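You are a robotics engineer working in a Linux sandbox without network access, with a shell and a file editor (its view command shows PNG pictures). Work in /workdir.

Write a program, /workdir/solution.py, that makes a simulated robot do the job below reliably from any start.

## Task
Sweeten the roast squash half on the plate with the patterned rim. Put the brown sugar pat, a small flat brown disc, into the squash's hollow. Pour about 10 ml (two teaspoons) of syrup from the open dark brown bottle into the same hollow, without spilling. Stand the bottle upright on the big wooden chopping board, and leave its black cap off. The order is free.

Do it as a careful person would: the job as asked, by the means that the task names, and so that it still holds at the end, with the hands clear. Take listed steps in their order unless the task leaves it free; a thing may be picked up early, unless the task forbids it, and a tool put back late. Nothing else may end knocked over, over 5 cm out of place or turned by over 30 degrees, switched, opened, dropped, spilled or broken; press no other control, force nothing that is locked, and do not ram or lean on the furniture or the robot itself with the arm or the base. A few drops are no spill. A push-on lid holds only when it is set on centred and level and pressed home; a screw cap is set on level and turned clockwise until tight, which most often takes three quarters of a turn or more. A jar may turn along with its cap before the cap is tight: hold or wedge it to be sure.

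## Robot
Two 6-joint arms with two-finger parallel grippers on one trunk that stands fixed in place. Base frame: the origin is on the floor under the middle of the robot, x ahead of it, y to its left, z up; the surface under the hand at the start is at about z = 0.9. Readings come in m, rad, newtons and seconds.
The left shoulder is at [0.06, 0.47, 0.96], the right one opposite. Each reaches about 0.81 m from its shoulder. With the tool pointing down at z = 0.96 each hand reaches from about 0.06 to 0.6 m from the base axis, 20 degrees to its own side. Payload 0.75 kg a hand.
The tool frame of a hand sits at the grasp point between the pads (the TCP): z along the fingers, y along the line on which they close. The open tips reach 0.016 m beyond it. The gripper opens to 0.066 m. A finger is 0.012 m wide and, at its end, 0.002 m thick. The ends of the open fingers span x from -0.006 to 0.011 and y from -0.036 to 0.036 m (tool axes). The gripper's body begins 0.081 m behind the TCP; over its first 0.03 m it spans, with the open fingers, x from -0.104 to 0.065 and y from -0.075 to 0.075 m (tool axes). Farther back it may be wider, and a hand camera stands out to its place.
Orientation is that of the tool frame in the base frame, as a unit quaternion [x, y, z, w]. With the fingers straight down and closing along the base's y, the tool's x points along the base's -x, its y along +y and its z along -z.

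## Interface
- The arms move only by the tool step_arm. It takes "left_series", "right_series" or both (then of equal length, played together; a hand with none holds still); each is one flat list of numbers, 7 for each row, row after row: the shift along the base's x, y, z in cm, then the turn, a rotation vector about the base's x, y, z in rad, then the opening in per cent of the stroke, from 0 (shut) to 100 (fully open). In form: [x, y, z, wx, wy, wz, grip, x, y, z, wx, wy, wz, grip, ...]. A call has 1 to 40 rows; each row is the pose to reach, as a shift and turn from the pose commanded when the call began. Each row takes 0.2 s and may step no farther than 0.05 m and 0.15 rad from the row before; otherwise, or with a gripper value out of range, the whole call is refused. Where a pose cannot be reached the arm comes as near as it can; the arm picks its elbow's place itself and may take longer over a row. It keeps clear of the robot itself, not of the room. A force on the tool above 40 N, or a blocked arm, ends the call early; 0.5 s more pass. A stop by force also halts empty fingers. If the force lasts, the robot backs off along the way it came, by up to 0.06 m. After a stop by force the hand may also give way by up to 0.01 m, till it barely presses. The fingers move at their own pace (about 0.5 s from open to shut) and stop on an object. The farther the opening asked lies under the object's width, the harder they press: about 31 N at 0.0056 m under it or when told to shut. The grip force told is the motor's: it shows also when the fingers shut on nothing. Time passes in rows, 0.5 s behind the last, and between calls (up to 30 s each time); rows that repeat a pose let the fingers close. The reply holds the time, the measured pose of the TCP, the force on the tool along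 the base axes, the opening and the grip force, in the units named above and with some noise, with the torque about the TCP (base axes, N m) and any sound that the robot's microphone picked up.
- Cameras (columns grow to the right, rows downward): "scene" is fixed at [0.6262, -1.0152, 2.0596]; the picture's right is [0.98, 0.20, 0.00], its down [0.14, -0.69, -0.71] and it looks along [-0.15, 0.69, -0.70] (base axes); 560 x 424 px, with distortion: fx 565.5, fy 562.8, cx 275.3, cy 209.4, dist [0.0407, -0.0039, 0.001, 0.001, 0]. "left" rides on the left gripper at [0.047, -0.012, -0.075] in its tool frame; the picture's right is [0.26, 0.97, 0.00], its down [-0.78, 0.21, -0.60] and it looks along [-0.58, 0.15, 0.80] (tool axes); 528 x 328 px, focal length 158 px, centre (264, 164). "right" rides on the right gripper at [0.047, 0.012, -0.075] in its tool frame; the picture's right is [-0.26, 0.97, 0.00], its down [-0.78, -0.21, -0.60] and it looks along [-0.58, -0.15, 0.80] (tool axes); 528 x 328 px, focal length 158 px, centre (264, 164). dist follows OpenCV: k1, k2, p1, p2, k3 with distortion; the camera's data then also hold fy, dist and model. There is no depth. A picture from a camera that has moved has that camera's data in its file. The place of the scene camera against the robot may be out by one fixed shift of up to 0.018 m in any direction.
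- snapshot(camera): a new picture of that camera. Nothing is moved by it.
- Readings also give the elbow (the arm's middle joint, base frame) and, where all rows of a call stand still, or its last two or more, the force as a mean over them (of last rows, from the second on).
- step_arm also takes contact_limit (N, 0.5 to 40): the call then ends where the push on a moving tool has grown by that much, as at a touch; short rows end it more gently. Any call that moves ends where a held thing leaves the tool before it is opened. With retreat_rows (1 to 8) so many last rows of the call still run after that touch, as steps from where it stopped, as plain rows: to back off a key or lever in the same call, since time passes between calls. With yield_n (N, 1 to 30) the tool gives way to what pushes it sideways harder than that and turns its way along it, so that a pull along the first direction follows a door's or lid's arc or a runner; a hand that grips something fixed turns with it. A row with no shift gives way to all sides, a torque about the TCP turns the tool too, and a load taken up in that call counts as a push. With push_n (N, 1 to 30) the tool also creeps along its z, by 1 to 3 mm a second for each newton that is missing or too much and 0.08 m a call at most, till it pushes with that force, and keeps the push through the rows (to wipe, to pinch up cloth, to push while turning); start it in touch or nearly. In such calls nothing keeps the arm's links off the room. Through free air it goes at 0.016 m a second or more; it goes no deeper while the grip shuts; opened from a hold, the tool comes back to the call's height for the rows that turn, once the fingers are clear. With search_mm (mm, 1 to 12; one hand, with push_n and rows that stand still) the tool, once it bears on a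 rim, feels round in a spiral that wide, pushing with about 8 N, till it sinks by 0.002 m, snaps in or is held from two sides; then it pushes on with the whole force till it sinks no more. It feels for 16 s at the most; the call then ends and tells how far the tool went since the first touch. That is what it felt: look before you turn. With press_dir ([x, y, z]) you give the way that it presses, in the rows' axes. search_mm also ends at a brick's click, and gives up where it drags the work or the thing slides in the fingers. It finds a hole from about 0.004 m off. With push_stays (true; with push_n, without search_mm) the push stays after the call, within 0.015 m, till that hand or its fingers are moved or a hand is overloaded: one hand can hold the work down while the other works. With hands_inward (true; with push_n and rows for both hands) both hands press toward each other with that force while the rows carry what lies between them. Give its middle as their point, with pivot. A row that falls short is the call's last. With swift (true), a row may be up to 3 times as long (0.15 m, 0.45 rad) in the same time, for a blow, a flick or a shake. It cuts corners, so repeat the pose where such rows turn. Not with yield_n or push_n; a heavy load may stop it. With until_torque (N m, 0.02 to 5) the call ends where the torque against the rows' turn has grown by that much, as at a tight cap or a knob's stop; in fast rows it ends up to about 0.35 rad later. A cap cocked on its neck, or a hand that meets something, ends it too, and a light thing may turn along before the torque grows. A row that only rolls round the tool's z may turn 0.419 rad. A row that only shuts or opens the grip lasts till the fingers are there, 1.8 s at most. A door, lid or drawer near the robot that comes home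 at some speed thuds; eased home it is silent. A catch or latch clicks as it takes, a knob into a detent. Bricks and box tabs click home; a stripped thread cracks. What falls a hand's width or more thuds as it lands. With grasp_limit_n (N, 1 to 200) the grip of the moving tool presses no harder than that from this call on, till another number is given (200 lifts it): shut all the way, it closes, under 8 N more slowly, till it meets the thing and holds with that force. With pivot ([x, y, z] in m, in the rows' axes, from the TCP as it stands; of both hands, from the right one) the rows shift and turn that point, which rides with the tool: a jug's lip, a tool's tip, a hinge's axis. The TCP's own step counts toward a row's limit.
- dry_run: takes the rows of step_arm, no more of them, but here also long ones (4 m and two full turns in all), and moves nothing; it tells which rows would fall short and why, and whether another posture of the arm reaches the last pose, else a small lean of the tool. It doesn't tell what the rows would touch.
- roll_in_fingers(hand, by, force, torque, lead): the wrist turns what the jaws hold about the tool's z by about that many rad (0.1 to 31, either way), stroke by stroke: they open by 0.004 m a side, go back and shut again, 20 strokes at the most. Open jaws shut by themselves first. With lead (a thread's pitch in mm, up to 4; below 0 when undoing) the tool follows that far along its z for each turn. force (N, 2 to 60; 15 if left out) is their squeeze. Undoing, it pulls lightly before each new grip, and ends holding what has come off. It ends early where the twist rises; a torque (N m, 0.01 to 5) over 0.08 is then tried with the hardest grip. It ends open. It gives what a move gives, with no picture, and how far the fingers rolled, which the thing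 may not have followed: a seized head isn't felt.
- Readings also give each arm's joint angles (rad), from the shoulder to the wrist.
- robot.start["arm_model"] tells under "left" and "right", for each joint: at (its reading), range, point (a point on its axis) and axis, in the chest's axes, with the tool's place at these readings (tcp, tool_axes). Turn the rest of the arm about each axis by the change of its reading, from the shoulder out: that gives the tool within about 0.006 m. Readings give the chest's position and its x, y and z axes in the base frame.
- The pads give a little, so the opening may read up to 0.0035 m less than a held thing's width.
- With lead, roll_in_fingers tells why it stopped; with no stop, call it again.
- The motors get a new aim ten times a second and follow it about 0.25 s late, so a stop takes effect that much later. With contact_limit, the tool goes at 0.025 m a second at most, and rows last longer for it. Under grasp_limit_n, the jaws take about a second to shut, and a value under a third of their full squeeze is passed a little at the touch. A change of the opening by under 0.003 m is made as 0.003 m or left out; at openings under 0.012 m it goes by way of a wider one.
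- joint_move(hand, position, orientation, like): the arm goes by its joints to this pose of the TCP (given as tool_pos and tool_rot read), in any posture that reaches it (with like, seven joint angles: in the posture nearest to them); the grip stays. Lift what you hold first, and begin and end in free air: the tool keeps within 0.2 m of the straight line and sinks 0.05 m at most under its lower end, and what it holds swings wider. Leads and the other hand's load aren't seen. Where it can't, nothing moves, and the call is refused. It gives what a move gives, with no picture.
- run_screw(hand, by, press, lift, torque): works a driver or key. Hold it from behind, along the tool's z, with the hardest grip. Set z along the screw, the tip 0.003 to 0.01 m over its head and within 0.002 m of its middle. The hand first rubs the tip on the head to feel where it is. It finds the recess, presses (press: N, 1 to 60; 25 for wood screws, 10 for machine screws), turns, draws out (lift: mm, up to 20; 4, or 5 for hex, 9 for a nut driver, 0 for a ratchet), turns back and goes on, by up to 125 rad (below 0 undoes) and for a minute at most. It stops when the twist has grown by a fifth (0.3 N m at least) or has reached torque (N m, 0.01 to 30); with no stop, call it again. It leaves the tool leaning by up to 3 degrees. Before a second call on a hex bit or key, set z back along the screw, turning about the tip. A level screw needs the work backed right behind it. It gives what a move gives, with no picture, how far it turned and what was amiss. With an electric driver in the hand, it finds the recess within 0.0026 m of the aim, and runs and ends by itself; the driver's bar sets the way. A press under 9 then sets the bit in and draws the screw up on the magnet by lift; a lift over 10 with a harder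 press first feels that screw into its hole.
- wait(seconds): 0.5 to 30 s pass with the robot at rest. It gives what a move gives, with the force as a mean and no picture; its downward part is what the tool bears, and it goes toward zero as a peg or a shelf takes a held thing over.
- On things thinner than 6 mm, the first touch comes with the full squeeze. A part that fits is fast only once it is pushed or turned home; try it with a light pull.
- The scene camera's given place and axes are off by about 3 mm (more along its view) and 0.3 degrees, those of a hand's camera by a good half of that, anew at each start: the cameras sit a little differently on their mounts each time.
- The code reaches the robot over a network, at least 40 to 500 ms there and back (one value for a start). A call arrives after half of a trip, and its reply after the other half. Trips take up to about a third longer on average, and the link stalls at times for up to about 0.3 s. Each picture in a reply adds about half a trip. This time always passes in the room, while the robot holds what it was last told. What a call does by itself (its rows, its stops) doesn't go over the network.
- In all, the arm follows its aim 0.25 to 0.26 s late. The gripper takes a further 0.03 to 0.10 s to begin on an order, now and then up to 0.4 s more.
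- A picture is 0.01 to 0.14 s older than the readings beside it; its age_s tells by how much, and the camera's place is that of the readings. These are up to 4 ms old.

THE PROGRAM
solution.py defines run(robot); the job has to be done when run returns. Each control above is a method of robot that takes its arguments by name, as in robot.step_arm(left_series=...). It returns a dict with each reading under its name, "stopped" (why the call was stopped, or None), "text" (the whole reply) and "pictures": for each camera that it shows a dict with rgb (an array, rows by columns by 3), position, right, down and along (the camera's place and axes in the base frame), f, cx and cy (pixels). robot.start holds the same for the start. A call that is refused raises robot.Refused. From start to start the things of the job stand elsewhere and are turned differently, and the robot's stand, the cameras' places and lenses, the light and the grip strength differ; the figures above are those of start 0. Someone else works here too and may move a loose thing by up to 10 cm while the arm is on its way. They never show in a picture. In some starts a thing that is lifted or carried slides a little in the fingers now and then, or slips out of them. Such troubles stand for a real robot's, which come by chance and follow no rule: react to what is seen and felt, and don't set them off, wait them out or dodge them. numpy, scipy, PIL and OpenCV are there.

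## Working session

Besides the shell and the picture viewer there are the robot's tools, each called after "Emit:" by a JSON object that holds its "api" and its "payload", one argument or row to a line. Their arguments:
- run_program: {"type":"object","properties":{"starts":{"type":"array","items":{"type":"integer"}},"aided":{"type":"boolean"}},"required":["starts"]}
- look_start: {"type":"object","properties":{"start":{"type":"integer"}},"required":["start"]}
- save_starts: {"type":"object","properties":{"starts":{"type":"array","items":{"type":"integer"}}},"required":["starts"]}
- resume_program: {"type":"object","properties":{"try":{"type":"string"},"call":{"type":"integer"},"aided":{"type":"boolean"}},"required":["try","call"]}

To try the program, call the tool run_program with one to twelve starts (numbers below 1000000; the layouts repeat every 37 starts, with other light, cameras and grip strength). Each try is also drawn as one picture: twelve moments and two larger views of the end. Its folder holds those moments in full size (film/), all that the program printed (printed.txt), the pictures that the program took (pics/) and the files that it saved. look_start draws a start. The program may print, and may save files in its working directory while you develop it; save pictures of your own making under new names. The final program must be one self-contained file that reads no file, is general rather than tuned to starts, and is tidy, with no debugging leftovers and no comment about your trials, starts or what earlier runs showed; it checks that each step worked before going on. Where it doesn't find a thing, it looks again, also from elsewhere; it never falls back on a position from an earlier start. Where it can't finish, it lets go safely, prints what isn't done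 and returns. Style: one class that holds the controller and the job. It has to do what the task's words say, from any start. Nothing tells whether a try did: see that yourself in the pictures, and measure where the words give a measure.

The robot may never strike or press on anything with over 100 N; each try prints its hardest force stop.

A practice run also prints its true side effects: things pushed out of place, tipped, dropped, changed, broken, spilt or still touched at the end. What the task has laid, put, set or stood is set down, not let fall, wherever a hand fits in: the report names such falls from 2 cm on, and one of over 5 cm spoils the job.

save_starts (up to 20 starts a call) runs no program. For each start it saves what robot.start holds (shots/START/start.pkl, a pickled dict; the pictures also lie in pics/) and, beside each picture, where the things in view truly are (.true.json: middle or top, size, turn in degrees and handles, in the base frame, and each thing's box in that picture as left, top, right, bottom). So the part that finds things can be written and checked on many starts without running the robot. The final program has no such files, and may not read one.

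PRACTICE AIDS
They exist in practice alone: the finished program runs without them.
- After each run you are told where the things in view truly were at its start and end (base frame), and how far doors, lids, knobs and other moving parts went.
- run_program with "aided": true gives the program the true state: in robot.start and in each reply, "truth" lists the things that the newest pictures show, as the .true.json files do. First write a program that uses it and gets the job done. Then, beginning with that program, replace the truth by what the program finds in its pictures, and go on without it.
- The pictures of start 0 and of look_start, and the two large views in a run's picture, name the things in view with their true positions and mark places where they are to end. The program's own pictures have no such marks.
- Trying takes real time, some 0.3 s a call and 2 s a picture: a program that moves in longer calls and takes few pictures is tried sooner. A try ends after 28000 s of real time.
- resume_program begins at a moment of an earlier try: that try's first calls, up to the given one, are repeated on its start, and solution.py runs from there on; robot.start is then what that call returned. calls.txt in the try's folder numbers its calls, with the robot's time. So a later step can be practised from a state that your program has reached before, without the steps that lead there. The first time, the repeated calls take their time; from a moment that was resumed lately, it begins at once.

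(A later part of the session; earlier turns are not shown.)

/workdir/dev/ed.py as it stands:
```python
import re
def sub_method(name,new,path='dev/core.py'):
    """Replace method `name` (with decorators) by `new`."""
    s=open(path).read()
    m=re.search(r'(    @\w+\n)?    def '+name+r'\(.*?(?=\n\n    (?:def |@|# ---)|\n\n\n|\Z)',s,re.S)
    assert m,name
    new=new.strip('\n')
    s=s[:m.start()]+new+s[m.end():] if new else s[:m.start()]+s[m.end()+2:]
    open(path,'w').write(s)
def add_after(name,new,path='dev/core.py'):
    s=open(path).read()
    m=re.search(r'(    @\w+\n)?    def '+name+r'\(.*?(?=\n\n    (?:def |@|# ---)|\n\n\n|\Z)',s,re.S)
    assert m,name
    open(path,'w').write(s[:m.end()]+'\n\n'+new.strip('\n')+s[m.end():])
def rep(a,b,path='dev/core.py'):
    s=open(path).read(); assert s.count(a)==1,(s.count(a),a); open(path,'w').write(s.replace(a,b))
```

```bash
cd /workdir && cat dev/e41.py && cat dev/mk.py && wc -l dev/core.py && sed -n 1,420p dev/core.py
```

```text
import sys; sys.path.insert(0,'dev')
from ed import *
rep('''        tall = hidden & cv2.dilate(top, np.ones((9, 9))) & seen
        return SimpleNamespace(points=points, bare=bare, open=MAP_STEP * cv2.distanceTransform(1 - tall, cv2.DIST_L2, 5))
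''','''        _, labels, stats, _ = cv2.connectedComponentsWithStats(hidden & cv2.dilate(top, np.ones((9, 9))) & seen)
        low = (labels == 0) | (stats[labels, cv2.CC_STAT_AREA] * MAP_STEP ** 2 < 0.003)  # a tall thing hides a long stretch
        return SimpleNamespace(points=points, bare=bare, open=MAP_STEP * cv2.distanceTransform(np.uint8(low), cv2.DIST_L2, 5))
''')
rep('''        strain = np.interp(reach, (0.6, 0.65, 0.685, 0.73), (0, 0.002, 0.018, 0.075))
        score = np.minimum(bare, 0.11) + 2 * np.minimum(room, 0.145) - strain
''','''        score = (np.minimum(bare, 0.11) + np.interp(room, (0.1, 0.13, 0.145), (0, 0.025, 0.11))
                 - np.interp(reach, (0.5, 0.62, 0.65, 0.685, 0.73), (0.04, 0, 0.002, 0.018, 0.1)))
''')
import sys,pickle
src=open('dev/core.py').read().split('\ndef run(robot)')[0]+open('dev/dbg.py').read()
if len(sys.argv)>2:
    l=pickle.load(open(f'runs/{sys.argv[2]}/log.pkl','rb'))[int(sys.argv[3])]; src+=f"\nMEM={l['mem']!r}\n"; print('call',l.get('call'),l['tag'])
src+=open(f'dev/{sys.argv[1]}.py').read(); compile(src,'s','exec'); open('solution.py','w').write(src)
1120 dev/core.py
"""Sweeten a roast squash half: lay the sugar pat in its hollow, pour syrup on it, stand the bottle on the board."""
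from contextlib import suppress
from types import SimpleNamespace

import cv2
import numpy as np
from scipy.spatial.transform import Rotation

UP = np.array([0.0, 0.0, 1.0])
DEG = np.pi / 180

# The robot (metres; tool frame where it concerns a hand).
SHOULDER = {"left": np.array([0.06, 0.47, 0.96]), "right": np.array([0.06, -0.47, 0.96])}
LENS_PLACE = {"left": np.array([0.047, -0.0124, -0.0755]), "right": np.array([0.047, 0.0124, -0.0755])}
LENS_AXES = {
    "left": np.array([[0.2555, 0.9668, 0], [-0.7763, 0.205, -0.596], [-0.5762, 0.1525, 0.803]]),
    "right": np.array([[-0.2555, 0.9668, 0], [-0.7763, -0.205, -0.596], [-0.5762, -0.1525, 0.803]]),
}
WRIST_REACH, HAND_LENGTH = 0.585, 0.2
PARK = {"left": np.array([0.35, 0.47, 1.2, 43 * DEG, 0, 0]), "right": np.array([0.3, -0.4, 1.13, 65 * DEG, 170 * DEG, 0])}
LOOKOUTS = ((0.32, 15 * DEG), (0.32, 50 * DEG), (0.44, 30 * DEG), (0.44, 60 * DEG))  # reach, bearing toward the middle
STROKE = 0.066
TIP = np.array([0.004, 0.0, 0.016])
PAD = np.array([0.004, 0.0, 0.012])  # where the fingers meet a flat thing
# Finger shapes as (x, distance outward from the pad, z): two convex pieces, and the edges that the camera sees.
FINGER_PIECES = (
    np.array([[0, 0, 16.5], [9, 0, 16.5], [9, 2, 16.5], [0, 2, 16.5], [-14, 0, -55], [18, 0, -60],
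              [14, 26, -30], [-8, 26, -30]]) / 1000,
    np.array([[14, 24, -28], [-12, 24, -28], [15, 38, -32], [-14, 40, -32], [17, 43, -60], [-20, 45, -55],
              [-20, 0, -55], [18, 0, -70], [-30, 45, -80], [-30, 0, -80]]) / 1000,
)
FINGER_EDGES = np.array([[[8.4, 4.1, 13.7], [12.7, 12.5, -6.8]], [[6.8, 0, 15.7], [2.2, 0, 15.7]],
                         [[-2.0, 0, 12.2], [-15.9, 3.8, -26.4]]]) / 1000

# The things (metres; heights from what each stands on).
COUNTER = 0.9
PLATE_BAND = ((0.1146, 0.0177), (0.1498, 0.026))  # radius and height of the pattern's inner and outer border
PLATE_PROFILE = np.array([[80, 7], [115, 18], [150, 26], [153, 26], [156, 0]]) / 1000  # radius, height
BOTTLE_PROFILE = np.array([[0, 27.8], [88, 27.8], [100, 26.2], [110, 23.3], [120, 18.6], [130, 13.4],
                           [135, 12.5], [150, 12.5]]) / 1000  # height, radius
BOTTLE_HEIGHT, NECK = BOTTLE_PROFILE[-1]
BOTTLE_RADIUS = BOTTLE_PROFILE[0, 1]
LABEL, LABEL_RADIUS = (0.0283, 0.0837), 0.0284
STRIPES = (0.0318, 0.0341, 0.0779, 0.0802)  # the borders of the label's two dark stripes
GRASP_HEIGHT, GRASP_PITCH = 0.062, 28 * DEG  # the camera under the hand then clears what lies on the board
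PAT_RADIUS, PAT_HEIGHT = 0.0098, 0.009
HOLLOW_FLOOR = 0.019
GLAZE_RADIUS, GLAZE_LEVEL = 0.0225, 0.024  # the glossy film that the hollow holds from roasting
HOLLOW_FLARE = 0.85  # growth of the hollow's radius with height
BOARD_TOP = 0.038
CARRY_HEIGHT = COUNTER + BOARD_TOP + 0.052  # of the bottle's foot
POUR_HEIGHT = 0.122  # of the hand over the hollow's floor; the gripper's rail then clears the squash
POUR_PITCH, POUR_SIDE = 4 * DEG, 15 * DEG
FIRST_TILT, LAST_TILT = 70 * DEG, 106 * DEG
DIP = np.array([-12, -8, -4, 0, 0, 0, -4, -8, -12]) * DEG  # row by row, from its deepest tilt
DOSE, LEAST_DOSE = 10.0, 8.7  # ml
MAP_STEP = 0.004


class Unfinished(Exception):
    """A step of the job could not be done."""


class SquashJob:
    def __init__(self, robot):
        self.robot = robot
        self.state = robot.start
        self.grip = {hand: 100.0 for hand in SHOULDER}
        self.command = {hand: self.pose(hand) for hand in SHOULDER}
        self.lens_shift = {hand: np.zeros(3) for hand in SHOULDER}
        self.lean = {hand: np.zeros(3) for hand in SHOULDER}  # true minus read turn, about the arm's own axes
        self.plate = self.hollow = None
        self.survey = None  # the left camera's view of the board
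        self.held = None  # the bottle's foot and axis in the left tool frame
        self.origin = {}  # where each hand took what it holds
        self.dose = 0.0  # ml poured so far

    # ------------------------------------------------------------------ geometry

    @staticmethod
    def unit(v):
        return v / np.maximum(np.linalg.norm(v, axis=-1, keepdims=True), 1e-12)

    @staticmethod
    def turn(vector):
        return Rotation.from_rotvec(vector).as_matrix()

    @classmethod
    def outward(cls, hand, point):
        """The level direction from the hand's shoulder to the point."""
        return cls.unit((point[:3] - SHOULDER[hand]) * [1, 1, 0])

    @classmethod
    def bearing(cls, hand, point):
        """The arm's own axes at this point: outward, to the left and up."""
        out = cls.outward(hand, point)
        return np.column_stack([out, np.cross(UP, out), UP])

    @staticmethod
    def posed(point, pitch=0.0, roll=0.0, side=0.0):
        """A hand's pose, or a change of it: the fingers pitch down, and turn aside out of the arm's upright plane."""
        return np.r_[point, pitch, roll, side]

    @classmethod
    def axes(cls, hand, pose):
        return cls.bearing(hand, pose) @ Rotation.from_euler("YXZ", [np.pi / 2 + pose[3], -pose[5], pose[4]]).as_matrix()

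    @classmethod
    def pose_of(cls, hand, place, axes):
        pitch, side, roll = Rotation.from_matrix(cls.bearing(hand, place).T @ axes).as_euler("YXZ")
        return cls.posed(place, (pitch + np.pi / 2) % (2 * np.pi) - np.pi, roll, -side)

    def true_axes(self, hand, pose):
        return self.turn(self.bearing(hand, pose) @ self.lean[hand]) @ self.axes(hand, pose)

    @classmethod
    def steepest(cls, hand, point, limit):
        """The steepest pitch up to the limit at which the hand reaches the point with some bend left in the elbow."""
        for pitch in np.arange(limit, 0, -DEG):
            wrist = point - HAND_LENGTH * (cls.outward(hand, point) * np.cos(pitch) - UP * np.sin(pitch))
            if np.linalg.norm(wrist - SHOULDER[hand]) < WRIST_REACH:
                break
        return pitch

    # ------------------------------------------------------------------ motion

    def pose(self, hand):
        """The pose that the motors read."""
        axes = Rotation.from_quat(self.state[hand + "_tool_rot"]).as_matrix()
        return self.pose_of(hand, np.array(self.state[hand + "_tool_pos"]), axes)

    def miss(self, hand, goal):
        """What the command must gain to bring the read pose to the goal.

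        The turn aside is only commanded: a nearly straight wrist would whirl to correct it."""
        return np.r_[(goal - self.pose(hand))[:5], goal[5] - self.command[hand][5]]

    def swing(self, hand, pose):
        """Go through free air by the joints; this also makes the commanded pose exactly known."""
        quaternion = Rotation.from_matrix(self.axes(hand, pose)).as_quat()
        self.state = self.robot.joint_move(hand=hand, position=pose[:3].tolist(), orientation=quaternion.tolist())
        self.command[hand] = self.pose(hand) if self.state["stopped"] else np.array(pose)

    def play(self, hand, poses, **options):
        """Command these poses, one a row. Returns why the arm stopped, or None."""
        for first in range(0, len(poses), 40):
            start = self.command[hand]
            back = self.axes(hand, start).T
            rows = []
            for pose in poses[first:first + 40]:
                turn = Rotation.from_matrix(self.axes(hand, pose) @ back).as_rotvec()
                rows += np.r_[(pose[:3] - start[:3]) * 100, turn, self.grip[hand]].tolist()
            self.state = self.robot.step_arm(**{hand + "_series": rows}, **options)
            self.command[hand] = np.array(pose)
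            if self.state["stopped"]:
                self.command[hand] = self.pose(hand)
                return self.state["stopped"]
        return None

    def path(self, hand, start, goal, speed, spin=0.5):
        """Rows from start to goal that ease in and out; speed in m/s, spin in rad/s."""
        step = goal - start
        swept = np.linalg.norm(self.outward(hand, goal) - self.outward(hand, start)) * 1.3
        seconds = max(np.linalg.norm(step[:3]) / speed, (np.linalg.norm(step[3:5]) + abs(step[5]) + swept) / spin)
        count = int(seconds * 1.3 / 0.2) + 1
        share = np.arange(1, count + 1) / count
        return list(start + np.outer(share - 0.3 * np.sin(2 * np.pi * share) / (2 * np.pi), step))

    def move(self, hand, goal, speed=0.15, spin=0.5, within=0.004, tries=4):
        """Bring the read pose to the goal; the soft joints' error is taken out in a few more calls."""
        start = self.command[hand]
        stopped = self.play(hand, self.path(hand, start, start + self.miss(hand, goal), speed, spin))
        for _ in range(tries):
            miss = self.miss(hand, goal)
            if stopped or np.linalg.norm(miss * [1, 1, 1, 0.1, 0.1, 0]) < within:
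                break
            stopped = self.nudge(hand, np.clip(0.8 * miss, -0.02, 0.02))
        if stopped:
            self.nudge(hand, self.posed(0.02 * UP), 4)  # a stop leaves the hand lower than it was meant to be
            raise Unfinished(stopped)

    def nudge(self, hand, step, rows=1, **options):
        """Change the commanded pose by this step, evenly over some rows. Returns why the arm stopped, or None."""
        return self.play(hand, [self.command[hand] + step * (row + 1) / rows for row in range(rows)], **options)

    def shift(self, hand, back, up, speed=0.06):
        """Move the hand toward its shoulder and upward."""
        pose = np.r_[self.pose(hand)[:5], self.command[hand][5]]
        self.move(hand, pose + self.posed(up * UP - back * self.outward(hand, pose)), speed, within=0.01, tries=3)

    def swivel(self, hand, angle):
        """Turn the hand to the left about the upright through its wrist, which stays in place."""
        axes = self.axes(hand, self.command[hand])
        wrist = self.command[hand][:3] - HAND_LENGTH * axes[:, 2]
        turned = self.turn(np.outer(np.linspace(0, angle, 13)[1:], UP)) @ axes
        self.play(hand, [self.pose_of(hand, wrist + HAND_LENGTH * step[:, 2], step) for step in turned])

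    def touch_down(self, hand, goal):
        """Lower the hand till it, or its load, bears on something. Returns whether that is at about the goal's height.

        The joints' friction also halts the hand at times, so a touch is a halt that lasts or that takes more force."""
        height, idle, friction = self.pose(hand)[2], 0, max(self.state[hand + "_force"][2], 8)
        while height > goal[2] - 0.016 and idle < 0.045:
            near = height < goal[2] + 0.016
            step = self.miss(hand, goal) * (0 if near and idle else 0.5)
            step[2] = -0.003 if near else -0.007
            before = self.pose(hand)[2]
            self.nudge(hand, step, 2)
            now, force, idle = self.pose(hand)[2], self.state[hand + "_force"][2], idle - step[2]
            self.note("down", self.pose(hand) - goal, idle, self.state[hand + "_force"], friction)
            if now < height - 0.002:
                height, idle, friction = now, 0, friction if near else max(friction, force)
            elif force > friction + 6 or (near and idle > 0.01 and now > before - 0.001):
                return near
        return False

    def set_grip(self, hand, width, **options):
        self.grip[hand] = float(np.clip(100 * width / STROKE, 0, 100))
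        self.play(hand, [self.command[hand]] * 3, **options)
        return self.state[hand + "_gripper_width"]

    # ------------------------------------------------------------------ cameras

    def view(self, name, picture):
        """A picture with its camera's pose; for a hand also the tool's pose and where the fingers hide the room."""
        u, _, v = np.linalg.svd(np.array([picture["right"], picture["down"], picture["along"]]))
        view = SimpleNamespace(
            name=name, rgb=np.asarray(picture["rgb"], np.float32), eye=np.array(picture["position"], float), axes=u @ v,
            focal=np.array([picture["f"], picture.get("fy", picture["f"])]), dist=picture.get("dist"),
            centre=np.array([picture["cx"], picture["cy"]]) - 0.5, clear=np.ones(picture["rgb"].shape[:2], np.uint8))
        if name == "scene":
            return view
        view.tool = view.axes.T @ LENS_AXES[name]
        view.tcp = view.eye - view.tool @ LENS_PLACE[name]
        view.eye += view.tool @ self.lens_shift[name]
        for side in (-1, 1):
            for piece in FINGER_PIECES:
                points = (piece + [0, self.state[name + "_gripper_width"] / 2, 0]) * [1, side, 1]
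                self.hide(view, view.tcp + points @ view.tool.T, 5)
        view.lean = np.zeros(3)
        self.tip_view(view)
        return view

    def look(self, name):
        return self.view(name, self.robot.snapshot(camera=name)["pictures"][name])

    def tip_view(self, view):
        """Turn a hand's view about its TCP to the lean now known for that hand."""
        turn = self.turn(self.bearing(view.name, view.tcp) @ (self.lean[view.name] - view.lean))
        view.lean = self.lean[view.name]
        view.eye = view.tcp + turn @ (view.eye - view.tcp)
        view.axes = view.axes @ turn.T
        view.tool = turn @ view.tool

    def hide(self, view, points, margin):
        """Leave the outline of these points, and some pixels round it, out of all searches."""
        hull = cv2.convexHull(np.clip(self.project(view, points), -5000, 5000).astype(np.int32))
        cv2.fillPoly(view.clear, [hull], 0)
        cv2.polylines(view.clear, [hull], True, 0, 2 * margin + 1)

    @staticmethod
    def unmasked(view):
        """The same view with nothing left out, for the fingers themselves and for what stands before them."""
        return SimpleNamespace(**{**vars(view), "clear": np.ones_like(view.clear)})

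    @staticmethod
    def project(view, points):
        local = (points - view.eye) @ view.axes.T
        flat = local[..., :2] / np.maximum(local[..., 2:], 1e-3)
        if view.dist is not None:
            k1, k2, p1, p2, k3 = view.dist
            x, y = flat[..., 0], flat[..., 1]
            r = np.minimum(x * x + y * y, 2)
            gain = 1 + r * (k1 + r * (k2 + r * k3))
            flat = np.stack([x * gain + 2 * p1 * x * y + p2 * (r + 2 * x * x),
                             y * gain + p1 * (r + 2 * y * y) + 2 * p2 * x * y], -1)
        return flat * view.focal + view.centre

    @staticmethod
    def sample(image, pixels, smooth=True):
        """Image values at an array of pixels (rows by columns by 2); zero outside."""
        pixels = np.clip(pixels, -10, 2000).astype(np.float32)
        mode = cv2.INTER_LINEAR if smooth else cv2.INTER_NEAREST
        return np.concatenate([cv2.remap(image, pixels[i:i + 30000], None, mode) for i in range(0, len(pixels), 30000)])

    @staticmethod
    def blur(image, sigma):
        return cv2.GaussianBlur(image, (0, 0), sigma)

    @staticmethod
    def grid(centre, spans, step):
        ticks = [np.arange(-round(span / step), round(span / step) + 1) * step for span in spans]
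        return centre + np.stack(np.meshgrid(*ticks), -1).reshape(-1, 3)

    def overhead(self, view, centre, span, step):
        """A level square as the view shows it: its points, their colours, and whether each is in sight."""
        points = self.grid(centre, (span, span, 0), step)
        points = points.reshape(2 * round(span / step) + 1, -1, 3)
        pixels = self.project(view, points)
        return points, self.sample(view.rgb, pixels), self.sample(view.clear, pixels, False) > 0

    @staticmethod
    def ground(tones):
        """The usual tone of the paler of these points."""
        return np.median(tones[tones[:, 1] >= np.percentile(tones[:, 1], 55)], 0)

    # ------------------------------------------------------------------ fitting outlines to pictures
    # An outline is a set of points on a thing's edges, each with the normal of the plane through the eye and the
    # edge. The normal points to the brighter side.

    def edge_pixels(self, view, outline):
        points, normals = outline
        return self.project(view, points), self.unit(normals @ view.axes[:2].T)

    def contrast(self, view, shade, outline, gap):
        """For each of many outlines: how much brighter the picture is on the side that should be, point by point."""
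        pixels, across = self.edge_pixels(view, outline)
        sides = [pixels + gap * across, pixels - gap * across]
        bright, dark = (self.sample(shade, side) for side in sides)
        seen = self.sample(view.clear, sides[0], False) & self.sample(view.clear, sides[1], False)
        return (bright - dark) / (bright + dark + 20) * seen, seen

    def nearest_edges(self, view, shade, outline, reach):
        """Where each point's edge really lies, within reach pixels; and whether there is one."""
        pixels, across = self.edge_pixels(view, outline)
        steps = np.arange(-reach - 1.5, reach + 1.6, 0.5)
        lines = pixels[:, None] + steps[:, None] * across[:, None]
        values = self.sample(self.blur(shade, 0.5 + reach / 10), lines)
        rise, steps = values[:, 4:] - values[:, :-4], steps[2:-2]
        best = np.argmax((rise * np.exp(-0.3 * (steps / reach) ** 2))[:, 1:-1], 1) + 1
        a, b, c = (rise[np.arange(len(best)), best + k] for k in (-1, 0, 1))
        offset = steps[best] + 0.5 * np.clip(0.5 * (a - c) / np.minimum(a - 2 * b + c, -1e-6), -1, 1)
        seen = self.sample(view.clear, lines, False).all(1)
        return pixels + offset[:, None] * across, across, seen, seen & (b > 10)

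    def align(self, view, shade, model, spread, reaches):
        """Find the numbers, near zero by the given spread, for which model(numbers) lies on the picture's edges.

        Returns them with the share of the visible points that have an edge, and the number of such points."""
        spread = np.array(spread)
        numbers = np.zeros(len(spread))
        for reach in reaches:
            targets, across, seen, found = self.nearest_edges(view, shade, model(numbers), reach)

            def misses(trial):
                return ((self.project(view, model(trial)[0]) - targets) * across).sum(1)

            for _ in range(4):
                miss = misses(numbers)
                slopes = np.column_stack([(misses(numbers + 0.01 * step) - miss) / 0.01 for step in np.diag(spread)])
                weighted = slopes.T * found / (1 + (3 * miss / reach) ** 2) / reach
                numbers = numbers - spread * np.linalg.solve(weighted @ slopes + np.eye(len(spread)),
                                                             weighted @ miss + numbers / spread)
        slack = np.maximum(0.0009 * view.focal[0] / np.linalg.norm(model(numbers)[0] - view.eye, axis=1), 1)
        hits = np.sum(found & (np.abs(misses(numbers)) < slack))
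        return numbers, hits / max(seen.sum(), 1), hits

    def fit_round(self, view, shade, outline_of, foot, axis, shift, tilt, reaches):
        """Fit a round thing's place and axis, trusting the guess by shift (m) and tilt (rad)."""
        first = self.unit(np.cross(axis, view.axes[0] + 0.3 * view.axes[2]))
        sideways = np.array([first, np.cross(axis, first)])

        def placed(numbers):
            return foot + numbers[:3], self.unit(axis + numbers[3:] @ sideways)

        numbers, share, hits = self.align(view, shade, lambda n: outline_of(view.eye, *placed(n)),
                                          np.r_[np.ones(3) * shift, tilt, tilt], reaches)
        foot, axis = placed(numbers)
        return SimpleNamespace(foot=foot, axis=axis, share=share, hits=hits)

    def circle_outline(self, eye, centre, axis, radius, count, sign):
        """A circle that is brighter outside (sign 1) or inside (sign -1)."""
        first = self.unit(np.cross(axis, [1.0, 0, 0]))
        angles = np.arange(count)[:, None] * 2 * np.pi / count
        radial = np.cos(angles) * first + np.sin(angles) * np.cross(axis, first)
        points = centre[..., None, :] + radius * radial
        return points, sign * np.cross(points - eye, np.cross(axis, radial))

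    def plate_outline(self, eye, foot, axis, count=120):
        rings = [self.circle_outline(eye, foot + height * axis, axis, radius, count, sign)
                 for (radius, height), sign in zip(PLATE_BAND, (-1, 1))]
        return tuple(np.concatenate(part, -2) for part in zip(*rings))

    def bottle_outline(self, eye, foot, axis, count=16):
        """The label's lower and upper border, the mouth's rim, and both flanks of the dark glass."""
        arc = np.linspace(-0.85, 0.85, count)
        flank = np.r_[np.linspace(0.007, 0.023, count // 3), np.linspace(0.09, 0.146, count)]
        heights = np.r_[np.repeat(LABEL, count), np.full(count // 2, BOTTLE_HEIGHT), flank, flank]
        round_by = np.r_[arc, arc, arc[::2], np.ones(len(flank)), -np.ones(len(flank))]
        ring = np.r_[np.ones(count), -np.ones(count), np.ones(count // 2), np.zeros(2 * len(flank))]
        return self.bottle_edges(eye, foot, axis, heights, np.interp(heights, *BOTTLE_PROFILE.T), round_by, ring)

    def label_outline(self, eye, foot, axis, count=16):
        """The label from close by: borders, stripes and flanks. The flanks count both ways, as the room may be darker."""
        arc, flank = np.linspace(-0.85, 0.85, count), np.linspace(STRIPES[1] + 0.002, STRIPES[2] - 0.002, count)
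        heights = np.r_[np.repeat([LABEL[0], *STRIPES, LABEL[1]], count), np.tile(flank, 4)]
        round_by = np.r_[np.tile(arc, 6), np.repeat([1, -1, 1, -1], count)]
        ring = np.repeat([1, -1] * 3 + [0] * 4, count)
        points, normals = self.bottle_edges(eye, foot, axis, heights, np.full(len(ring), LABEL_RADIUS), round_by, ring)
        return points, normals * np.repeat([1] * 8 + [-1] * 2, count)[:, None]

    def bottle_edges(self, eye, foot, axis, heights, radii, round_by, ring):
        """Points on the bottle, round_by from its front (0) to a flank (1, -1), on rings brighter above (1) or below (-1)."""
        slopes = (np.interp(heights + 0.002, *BOTTLE_PROFILE.T) - np.interp(heights - 0.002, *BOTTLE_PROFILE.T)) / 0.004
        to_eye = eye - foot
        above = (to_eye @ axis)[..., None]
        distance = np.linalg.norm(to_eye - above * axis, axis=-1, keepdims=True) + 1e-6
        front = ((to_eye - above * axis) / distance)[..., None, :]
        angles = round_by * np.arccos(np.clip((radii + slopes * (above - heights)) / distance, -1, 1))
        angles = angles + np.pi * ((heights == BOTTLE_HEIGHT) & (above > BOTTLE_HEIGHT))
        radial = np.cos(angles)[..., None] * front + np.sin(angles)[..., None] * np.cross(axis, front)
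        points = foot[..., None, :] + heights[:, None] * axis + radii[:, None] * radial
        planes = np.cross(points - eye, np.cross(axis, radial))
        planes *= (np.sign(planes @ axis) * ring)[..., None]
        return points, np.where(ring[:, None] == 0, radial - slopes[:, None] * axis, planes)

    # ------------------------------------------------------------------ finding things

    def calibrate_lens(self, view):
        """Measure how a hand's camera sits on its mount, from the edges of the open fingers."""
```

```bash
cd /workdir && sed -n 420,780p dev/core.py
```

```text
        """Measure how a hand's camera sits on its mount, from the edges of the open fingers."""
        points, normals = [], []
        for side in (-1, 1):
            for (start, end), count in zip((FINGER_EDGES + [0, STROKE / 2, 0]) * [1, side, 1], (12, 6, 12)):
                normal = np.cross(start - LENS_PLACE[view.name], end - start)
                normal *= np.sign(normal @ (start - [0.003, side * (STROKE / 2 + 0.004), 0]))
                points += list(np.linspace(start, end, count))
                normals += [normal] * count
        points, normals = np.array(points), np.array(normals) @ view.tool.T
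        shift, share, _ = self.align(self.unmasked(view), view.rgb.max(2),
                                     lambda n: (view.tcp + (points - n) @ view.tool.T, normals), [0.002] * 3, (8, 5, 3, 2))
        if share > 0.6:
            self.lens_shift[view.name] = self.lens_shift[view.name] + shift
        return share > 0.6

    def level_view(self, view, found):
        """A thing known to stand upright tells how the hand truly leans: correct the view and the thing's place."""
        error = np.cross(found.axis, UP)
        self.lean[view.name] = view.lean + error @ self.bearing(view.name, view.tcp)
        self.tip_view(view)
        found.foot = view.tcp + self.turn(error) @ (found.foot - view.tcp)
        found.axis = UP

    def find_plate(self, view, near, span, least=50, slant=0.0):
        """The middle of the plate's foot, or None; at least so many points of its pattern's borders must be seen.

        The camera may lean by slant more than is known."""
        shade = view.rgb.min(2)
        scale = view.focal[0] / np.linalg.norm(near - view.eye)
        soft, guesses = self.blur(shade, 0.004 * scale), []
        for turn in self.turn(self.grid(np.zeros(3), (slant, slant, 0), 4 * DEG)):
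            feet = view.eye + (self.grid(near, (span, span, 0), 0.008) - view.eye) @ turn.T
            score, _ = self.contrast(view, soft, self.plate_outline(view.eye, feet, turn @ UP, 72), 0.009 * scale)
            score = np.minimum(score, 0.25).sum(1)
            guesses.append((score.max(), feet[np.argmax(score)], turn @ UP))
        guesses.sort(key=lambda guess: -guess[0])
        doubt = (0.012, 0.005, (5, 3, 2, 2)) if view.name == "scene" else (0.015, 0.01 + least / 1000, (14, 10, 7, 4, 3, 2))
        found = max((self.fit_round(view, shade, self.plate_outline, foot, axis, *doubt) for _, foot, axis in guesses[:5]),
                    key=lambda fit: fit.hits)
        self.note("plate", view.name, found.foot, found.share, found.hits)
        if found.share < 0.6 or found.hits < least:
            return None
        if view.name != "scene":
            self.level_view(view, found)
        return found.foot

    def find_pat(self, view, near, span):
        """The middle of the pat's underside, or None: a brown spot of its size, alone on a pale ground."""
        points, rgb, seen = self.overhead(view, near + PAT_HEIGHT / 2 * UP, span + 0.03, 0.001)
        if seen.sum() < 500:
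            return None
        tone = np.log(self.blur(rgb, 1) + 8)
        relative = tone - self.ground(tone[seen])
        brown = seen & (relative[..., 1] < -0.35) & (relative @ [3, -2, -1] > 0.45)
        count, labels, stats, middles = cv2.connectedComponentsWithStats(
            cv2.morphologyEx(brown.astype(np.uint8), cv2.MORPH_OPEN, np.ones((5, 5))))
        best, least = None, 1.1
        for label in range(1, count):
            column, row = np.round(middles[label]).astype(int)
            if not 80 < stats[label, cv2.CC_STAT_AREA] < 900 or min(row, column, len(seen) - 1 - max(row, column)) < 26:
                continue
            window = np.s_[row - 26:row + 27, column - 26:column + 27]
            distance = np.linalg.norm(points[window] - points[row, column], axis=-1)
            ring = seen[window] & (distance > 0.018) & (distance < 0.026)
            if ring.sum() < 300 or not seen[window][distance < 0.008].all():
                continue
            local = tone[window] - self.ground(tone[window][ring])
            red, green, blue = local[distance < 0.005].mean(0)
            spot = points[window][(labels[window] == label) & (local[..., 1] < 0.42 * green)]
            if len(spot) < 80:
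                continue
            width, length = 4 * np.sqrt(np.linalg.eigvalsh(np.cov(spot[:, :2].T)))
            pale, clutter = (local[ring][:, 1] > -0.35).mean(), brown[window][ring].mean()
            misfit = np.linalg.norm([(width - 0.017) / 0.007, (length - 0.02) / 0.012, (green + 1) / 0.6, clutter / 0.15,
                                     (red - green - 0.26) / 0.16, (green - blue - 0.2) / 0.18, (1 - pale) / 0.8])
            self.note("spot", points[row, column], width, length, green, red - green, green - blue, pale, clutter, misfit)
            if misfit < least:
                best, least = spot.mean(0) - PAT_HEIGHT / 2 * UP, misfit
        return best

    def find_held_pat(self, view):
        """Where the pat's middle is in the right tool frame, as seen against a pale ground."""
        def edge(numbers):
            middle = view.tcp + view.tool @ (PAD + [numbers[0], 0, 0])
            return self.circle_outline(view.eye, middle, UP, PAT_RADIUS + numbers[1], 48, 1)

        (along, size), share, hits = self.align(view, view.rgb[..., 2], edge, [0.004, 0.001], (10, 6, 4, 2))
        self.note("heldpat", along, size, share, hits)
        return PAD + [along * (share > 0.5), 0, 0]

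    def flesh_shade(self, view):
        """How yellow the picture is: the squash's flesh is bright in this, glaze and syrup are dark."""
        return 3 * np.maximum(view.rgb[..., 1] - view.rgb[..., 2], 0)

    def find_hollow(self, view, near, span):
        """The middle of the hollow's floor, or None: a dark disc with yellow flesh round it."""
        shade, rise = self.flesh_shade(view), (GLAZE_LEVEL - HOLLOW_FLOOR) * UP
        scale = view.focal[0] / np.linalg.norm(near - view.eye)
        places = self.grid(near + rise, (span, span, 0), 0.004)
        score, seen = self.contrast(view, self.blur(shade, 0.002 * scale),
                                    self.circle_outline(view.eye, places, UP, 1.15 * GLAZE_RADIUS, 24, 1), 0.006 * scale)
        place = places[np.argmax(np.minimum(score, 0.3).sum(1) / np.maximum(seen.sum(1), 14))]
        numbers, share, hits = self.align(
            view, shade, lambda n: self.circle_outline(view.eye, place + [n[0], n[1], 0], UP, 1.05 * GLAZE_RADIUS + n[2], 48, 1),
            [0.005, 0.005, 0.002], np.maximum(np.array([0.006, 0.004, 0.003]) * scale, 2))
        place = place + [*numbers[:2], 0]
        pixels = self.project(view, self.circle_outline(view.eye, place + 0.01 * UP, UP, 0.031, 48, 1)[0])[None]
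        red, green, blue = self.sample(view.rgb, pixels)[self.sample(view.clear, pixels, False) > 0].T
        yellow = np.sum((blue < 0.5 * red) & (green - blue > 0.12 * red))
        self.note("hollow", place, share, hits, numbers[2], yellow, len(red))
        return place - rise if share > 0.5 and hits > 10 and yellow > 0.5 * len(red) else None

    def locate_hollow(self, view):
        """Bring the places of the plate and the hollow up to date from a view of the right hand."""
        plate = self.find_plate(view, self.plate, 0.12)
        if plate is not None:
            self.hollow, self.plate = self.hollow + plate - self.plate, plate
        hollow = self.find_hollow(view, self.hollow, 0.02)
        if hollow is None:
            hollow = self.find_hollow(view, np.r_[self.plate[:2], self.hollow[2]], 0.07)
        if hollow is not None:
            self.hollow = hollow
        return hollow is not None

    def pool_volume(self, view):
        """The millilitres of syrup in the hollow, from how wide the pool has spread up the flaring wall."""
        def edge(numbers):
            surface = self.hollow + numbers + (GLAZE_LEVEL - HOLLOW_FLOOR + 0.002) * UP
            return self.circle_outline(view.eye, surface, UP, radius(numbers), 96, 1)

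        def radius(numbers):
            return GLAZE_RADIUS + HOLLOW_FLARE * (numbers[2] + 0.002)

        found, share, _ = self.align(view, self.flesh_shade(view), edge, [0.001, 0.001, 0.004], (8, 5, 3, 2, 2))
        if share < 0.3:
            raise Unfinished("the pool of syrup was lost from sight")
        return 1e6 * np.pi * (radius(found) ** 3 - GLAZE_RADIUS ** 3) / (3 * HOLLOW_FLARE)

    @staticmethod
    def bottle_shade(view, distance):
        """The picture's green, with the label's print and stripes wiped out."""
        size = 2 * int(0.0025 * view.focal[0] / distance) + 1
        return cv2.morphologyEx(view.rgb[..., 1], cv2.MORPH_CLOSE, cv2.getStructuringElement(cv2.MORPH_ELLIPSE, (size, size)))

    def bottle_score(self, view, shade, feet, axis, gap):
        """How well the picture shows a bottle at each of these places: label borders and flanks must all be there."""
        score, _ = self.contrast(view, self.blur(shade, gap / 2), self.bottle_outline(view.eye, feet, axis, 8), gap)
        score = np.minimum(score, 0.4)
        parts = [score[:, :8], score[:, 8:16], score[:, 20:30], score[:, 30:]]
        means = np.array([part.mean(1) for part in parts])
        return means.mean(0) + means[:2].min(0)

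    def find_bottle(self, view, near, span):
        """The middle of the standing bottle's foot, or None."""
        feet = self.grid(near, (span, span, 0), 0.005)
        scale = view.focal[0] / np.linalg.norm(near + 0.06 * UP - view.eye)
        score = self.bottle_score(view, view.rgb[..., 1], feet, UP, 0.007 * scale)
        fixed = view.name == "scene"
        fits = []
        for _ in range(5):
            peak = feet[np.argmax(score)]
            score[np.linalg.norm(feet - peak, axis=1) < 0.025] = -np.inf
            scale = view.focal[0] / np.linalg.norm(peak + 0.06 * UP - view.eye)
            close = self.grid(peak, (0.018, 0.018, 0 if fixed else 0.012), 0.003)
            shade = self.bottle_shade(view, view.focal[0] / scale)
            peak = close[np.argmax(self.bottle_score(view, shade, close, UP, 0.004 * scale))]
            reaches = np.maximum(np.array([0.004, 0.003, 0.002, 0.001]) * scale, 2)
            fits.append(self.fit_round(view, shade, self.bottle_outline, peak, UP,
                                       (0.008, 0.008, 0.0005 if fixed else 0.008), 0.005 if fixed else 0.05, reaches))
            if fits[-1].hits > 55 and fits[-1].share > 0.7:
                break
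        found = max(fits, key=lambda fit: fit.hits - 100 * np.linalg.norm(fit.axis - UP))
        proof = 1 if span > 0.03 else 0.75  # less is needed where the place is known already
        if found.share < 0.55 * proof or found.hits < 38 * proof:
            return None
        if not fixed:
            self.level_view(view, found)
        return found.foot

    def seat_guesses(self, view):
        """Ways in which the bottle may sit between the pads, slid down or inward or swivelled; the likeliest first."""
        soft, lens = self.blur(view.rgb[..., 1], 1.5), view.tcp + view.tool @ (LENS_PLACE["left"] * [1, 0, 1])
        gaps, rises = np.meshgrid(np.geomspace(0.014, 0.07, 28), np.arange(-0.6, 1.2, 0.025))  # of the label's top
        guesses = []
        for angle in np.arange(12, 53, 4) * DEG:
            axis, ahead = view.tool @ [-np.cos(angle), 0, -np.sin(angle)], view.tool @ [-np.sin(angle), 0, np.cos(angle)]
            feet = lens + np.outer(gaps + LABEL_RADIUS, ahead) + np.outer(gaps * rises - LABEL[1], axis)
            score, _ = self.contrast(view, soft, self.label_outline(view.eye, feet, axis, 6), 3)
            score = np.clip(score, -0.03, 0.15).sum(1)
            guesses.append((score.max(), feet[np.argmax(score)], axis))
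        return [guess[1:] for guess in sorted(guesses, key=lambda guess: -guess[0])]

    def find_held_bottle(self, view):
        """Measure how the bottle sits in the left hand. Returns whether its label was seen there."""
        def fit(foot, axis):
            return self.fit_round(view, view.rgb[..., 1], self.label_outline, foot, axis, 0.003, 0.05, (7, 5, 3, 2, 2))

        view = self.unmasked(view)
        found = fit(view.tcp + view.tool @ self.held.foot, view.tool @ self.held.axis)
        if found.share < 0.7:
            fits = [found] + [fit(*guess) for guess in self.seat_guesses(view)]
            found = max(fits, key=lambda one: one.hits * one.share ** 2)
        self.note("held", found.share, found.hits, view.tool.T @ (found.foot - view.tcp), view.tool.T @ found.axis)
        if found.share < 0.55 or found.hits < 45:
            return False
        self.held = SimpleNamespace(foot=view.tool.T @ (found.foot - view.tcp), axis=view.tool.T @ found.axis)
        return True

    def map_board(self, view):
        """A level map at the board's height: its points, and their distances from all but bare wood and from tall things."""
        points, rgb, seen = self.overhead(view, SHOULDER["left"] * [1, 1, 0] + [0.6, 0, COUNTER + BOARD_TOP], 0.48, MAP_STEP)
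        tone = np.log(self.blur(view.rgb, 0.7) + 8) - self.ground(np.log(rgb[seen] + 8))
        red, green, blue = np.moveaxis(tone, -1, 0)
        wood = (view.clear > 0) & (red - green > 0.16) & (red - green < 0.8) & (green - blue > 0.08) & (green > -1.5)
        on_map = self.sample(wood * -green, self.project(view, points), False)
        if np.count_nonzero(on_map) > 1000:
            wood &= -green < np.median(on_map[on_map != 0]) + 0.4
        layers = [cv2.medianBlur(self.sample(wood.astype(np.uint8), self.project(view, points + height * UP), False), 3)
                  for height in np.arange(0, 0.11, 0.02)]
        bare = MAP_STEP * cv2.distanceTransform(np.pad(layers[0], 1), cv2.DIST_L2, 5)[1:-1, 1:-1]
        top = np.zeros_like(layers[0])
        if bare.max() > 0.03:
            cv2.fillPoly(top, [cv2.convexHull(cv2.findNonZero((bare > 0.025).astype(np.uint8)))], 1)
        hidden = cv2.morphologyEx(1 - np.max(layers, 0), cv2.MORPH_OPEN, np.ones((3, 3)))
        _, labels, stats, _ = cv2.connectedComponentsWithStats(hidden & cv2.dilate(top, np.ones((9, 9))) & seen)
        low = (labels == 0) | (stats[labels, cv2.CC_STAT_AREA] * MAP_STEP ** 2 < 0.003)  # a tall thing hides a long stretch
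        return SimpleNamespace(points=points, bare=bare, open=MAP_STEP * cv2.distanceTransform(np.uint8(low), cv2.DIST_L2, 5))

    def board_spot(self, board, bare):
        """The best place for the bottle, or None: on bare wood, in reach, with room for the hand behind it.

        Tall things get a wide berth, since thin parts may stick out from them unseen."""
        points = board.points
        reach = np.linalg.norm((points - SHOULDER["left"])[..., :2], axis=-1)
        out = (points - SHOULDER["left"])[..., :2] / reach[..., None]
        cells = (points - points[0, 0])[..., :2] / MAP_STEP
        room = np.min([self.sample(board.open, cells - back * out / MAP_STEP) for back in np.arange(0, 0.25, 0.03)], 0)
        fit = (bare > 0.04) & (room > 0.1) & (reach < 0.73)
        score = (np.minimum(bare, 0.11) + np.interp(room, (0.1, 0.13, 0.145), (0, 0.025, 0.11))
                 - np.interp(reach, (0.5, 0.62, 0.65, 0.685, 0.73), (0.04, 0, 0.002, 0.018, 0.1)))
        best = np.unravel_index(np.argmax(score + fit), score.shape)
        self.note("boardspot", points[best], bare[best], room[best], reach[best])
        return points[best] if fit[best] else None

    def seek(self, hand, name, find):
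        """Look for a thing with the scene camera, then with the hand's camera from one place after another."""
        side = np.sign(SHOULDER[hand][1])
        near = np.array([0.42, 0.15 * side, COUNTER])
        place = find(self.look("scene"), near, 0.35)
        for reach, bearing in LOOKOUTS:
            if place is not None:
                break
            point = SHOULDER[hand] + [reach * np.cos(bearing), -side * reach * np.sin(bearing), 0.22]
            self.move(hand, self.posed(point, 60 * DEG, PARK[hand][4]), tries=0)
            place = find(self.look(hand), near, 0.35)
        if place is None:
            raise Unfinished(f"the {name} was not found")
        return place

    def find_squash(self):
        """Find the plate and the hollow on it, unless their places are known."""
        if self.plate is None:
            self.plate = self.seek("right", "plate", self.find_plate)
            self.hollow = self.plate + HOLLOW_FLOOR * UP
            self.move("right", self.watch_pose(0.15, 0.25), tries=0)
            self.follow_squash(self.look("right"))

    def follow_squash(self, view):
        """Bring the squash's place up to date; the plate alone will do, as a held pat may hide the hollow."""
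        if not self.locate_hollow(view) and self.find_plate(view, self.plate, 0.02) is None:
            self.plate = None
            raise Unfinished("the squash was lost from sight")

    def watch_hollow(self):
        """Put the right hand's camera close over the hollow, a little to the side, and return what it sees."""
        self.find_squash()
        for _ in range(4):
            goal = self.watch_pose(0.105, 0.15)
            if np.linalg.norm((goal - self.pose("right"))[:3]) > 0.012:
                self.move("right", goal, 0.1, tries=1)
            view, before = self.look("right"), self.hollow
            if self.locate_hollow(view) and np.linalg.norm(self.hollow - before) < 0.012:
                return view
        self.plate = None
        raise Unfinished("the squash's hollow was not found")

    def watch_pose(self, back, height):
        """The right hand's pose that has its camera this far behind and above the hollow."""
        pose = self.posed(self.hollow - back * self.outward("right", self.hollow) + height * UP, 35 * DEG, PARK["right"][4])
        pose[:3] -= self.axes("right", pose) @ LENS_PLACE["right"]
        return pose

    # ------------------------------------------------------------------ the sugar pat

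    def holds(self, hand):
        low, high = (0.04, 0.06) if hand == "left" else (0.006, 0.025)
        return self.grip[hand] == 0 and low < self.state[hand + "_gripper_width"] < high

    def tip_pose(self, point, tip=TIP, pitch=76 * DEG):
        """The right hand's pose, from above and with level fingertips, that puts its tip (tool frame) at the point."""
        pose = self.posed(point, self.steepest("right", point + 0.02 * UP, pitch), PARK["right"][4])
        for _ in range(3):
            pose[5] += self.true_axes("right", pose)[2, 1]
        pose[:3] -= self.true_axes("right", pose) @ tip
        return pose

    def take_pat(self, pat):
        """Come down on the pat step by step, looking anew before each, and pinch it lightly.

        Where the squash overhangs it, the hand comes at a slant."""
        distances = (0.1, 0.05, 0.02)
        stage = 0
        for _ in range(12):
            overhung = np.linalg.norm((pat - self.hollow)[:2]) < 0.085
            pitch = (56 if overhung else 76) * DEG
            self.move("right", self.tip_pose(pat, TIP + distances[stage] * UP, pitch), within=0.002 if stage == 2 else 0.008)
            seen = self.find_pat(self.look("right"), pat, 0.13)
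            if seen is not None:
                seen[2] = COUNTER + np.interp(np.linalg.norm((seen - self.plate)[:2]), *PLATE_PROFILE.T)
            elif overhung and stage:
                seen = pat
            else:
                raise Unfinished("the sugar pat was lost from sight")
            moved, pat = np.linalg.norm(seen - pat), seen
            self.note("pat", stage, pat, moved)
            stage = 0 if moved > 0.03 else stage + (moved < 0.005 or stage < 2)
            if stage == len(distances):
                break
            self.grip["right"] = 100 * (0.042 if stage == 2 else STROKE) / STROKE
        else:
            raise Unfinished("the hand did not come to rest over the sugar pat")
        goal = self.tip_pose(pat + (0.005 if overhung else 0.0015) * self.outward("right", pat), TIP, pitch)
        if not self.touch_down("right", goal):
            raise Unfinished("the fingertips did not get down beside the sugar pat")
        self.straddle_pat(pat)
        self.origin["right"] = goal
        self.set_grip("right", 0, grasp_limit_n=4)
        self.note("shut", self.state["right_gripper_width"], self.state["right_grasp_force"])
        if not self.holds("right"):
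            raise Unfinished("the fingers missed the sugar pat")
        self.shift("right", 0.04 * overhung, 0.04)

    def straddle_pat(self, pat):
        """Lift the fingertips just clear of the ground that they touch, and bring the pat's widest part between them.

        Pinched higher up or off its middle, it would squirt out of the grip."""
        height = self.pose("right")[2] + 0.0008
        self.nudge("right", self.posed(0.0003 * (self.state["right_force"][2] + 7) * UP))
        for slack in np.linspace(0.0015, 0.0035, 10):
            view = self.look("right")
            seen = self.find_pat(view, np.r_[pat[:2], (view.tcp + view.tool @ TIP)[2] - 0.002], 0.02)
            miss = np.zeros(3) if seen is None else (seen - view.tcp - view.tool @ PAD) * [1, 1, 0]
            along, across, _ = miss @ view.tool
            rise = height - self.pose("right")[2]
            self.note("straddle", along, across, rise, self.state["right_force"])
            aside = abs(along) > slack or abs(across) > 2 * slack
            uneven = rise < -slack / 2 or (rise > 0.0005 and self.state["right_force"][2] > 0)
            if not aside and not uneven:
                break
            self.nudge("right", self.posed(0.8 * miss * aside + (rise + 0.0005 * np.sign(rise)) * uneven * UP))
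```

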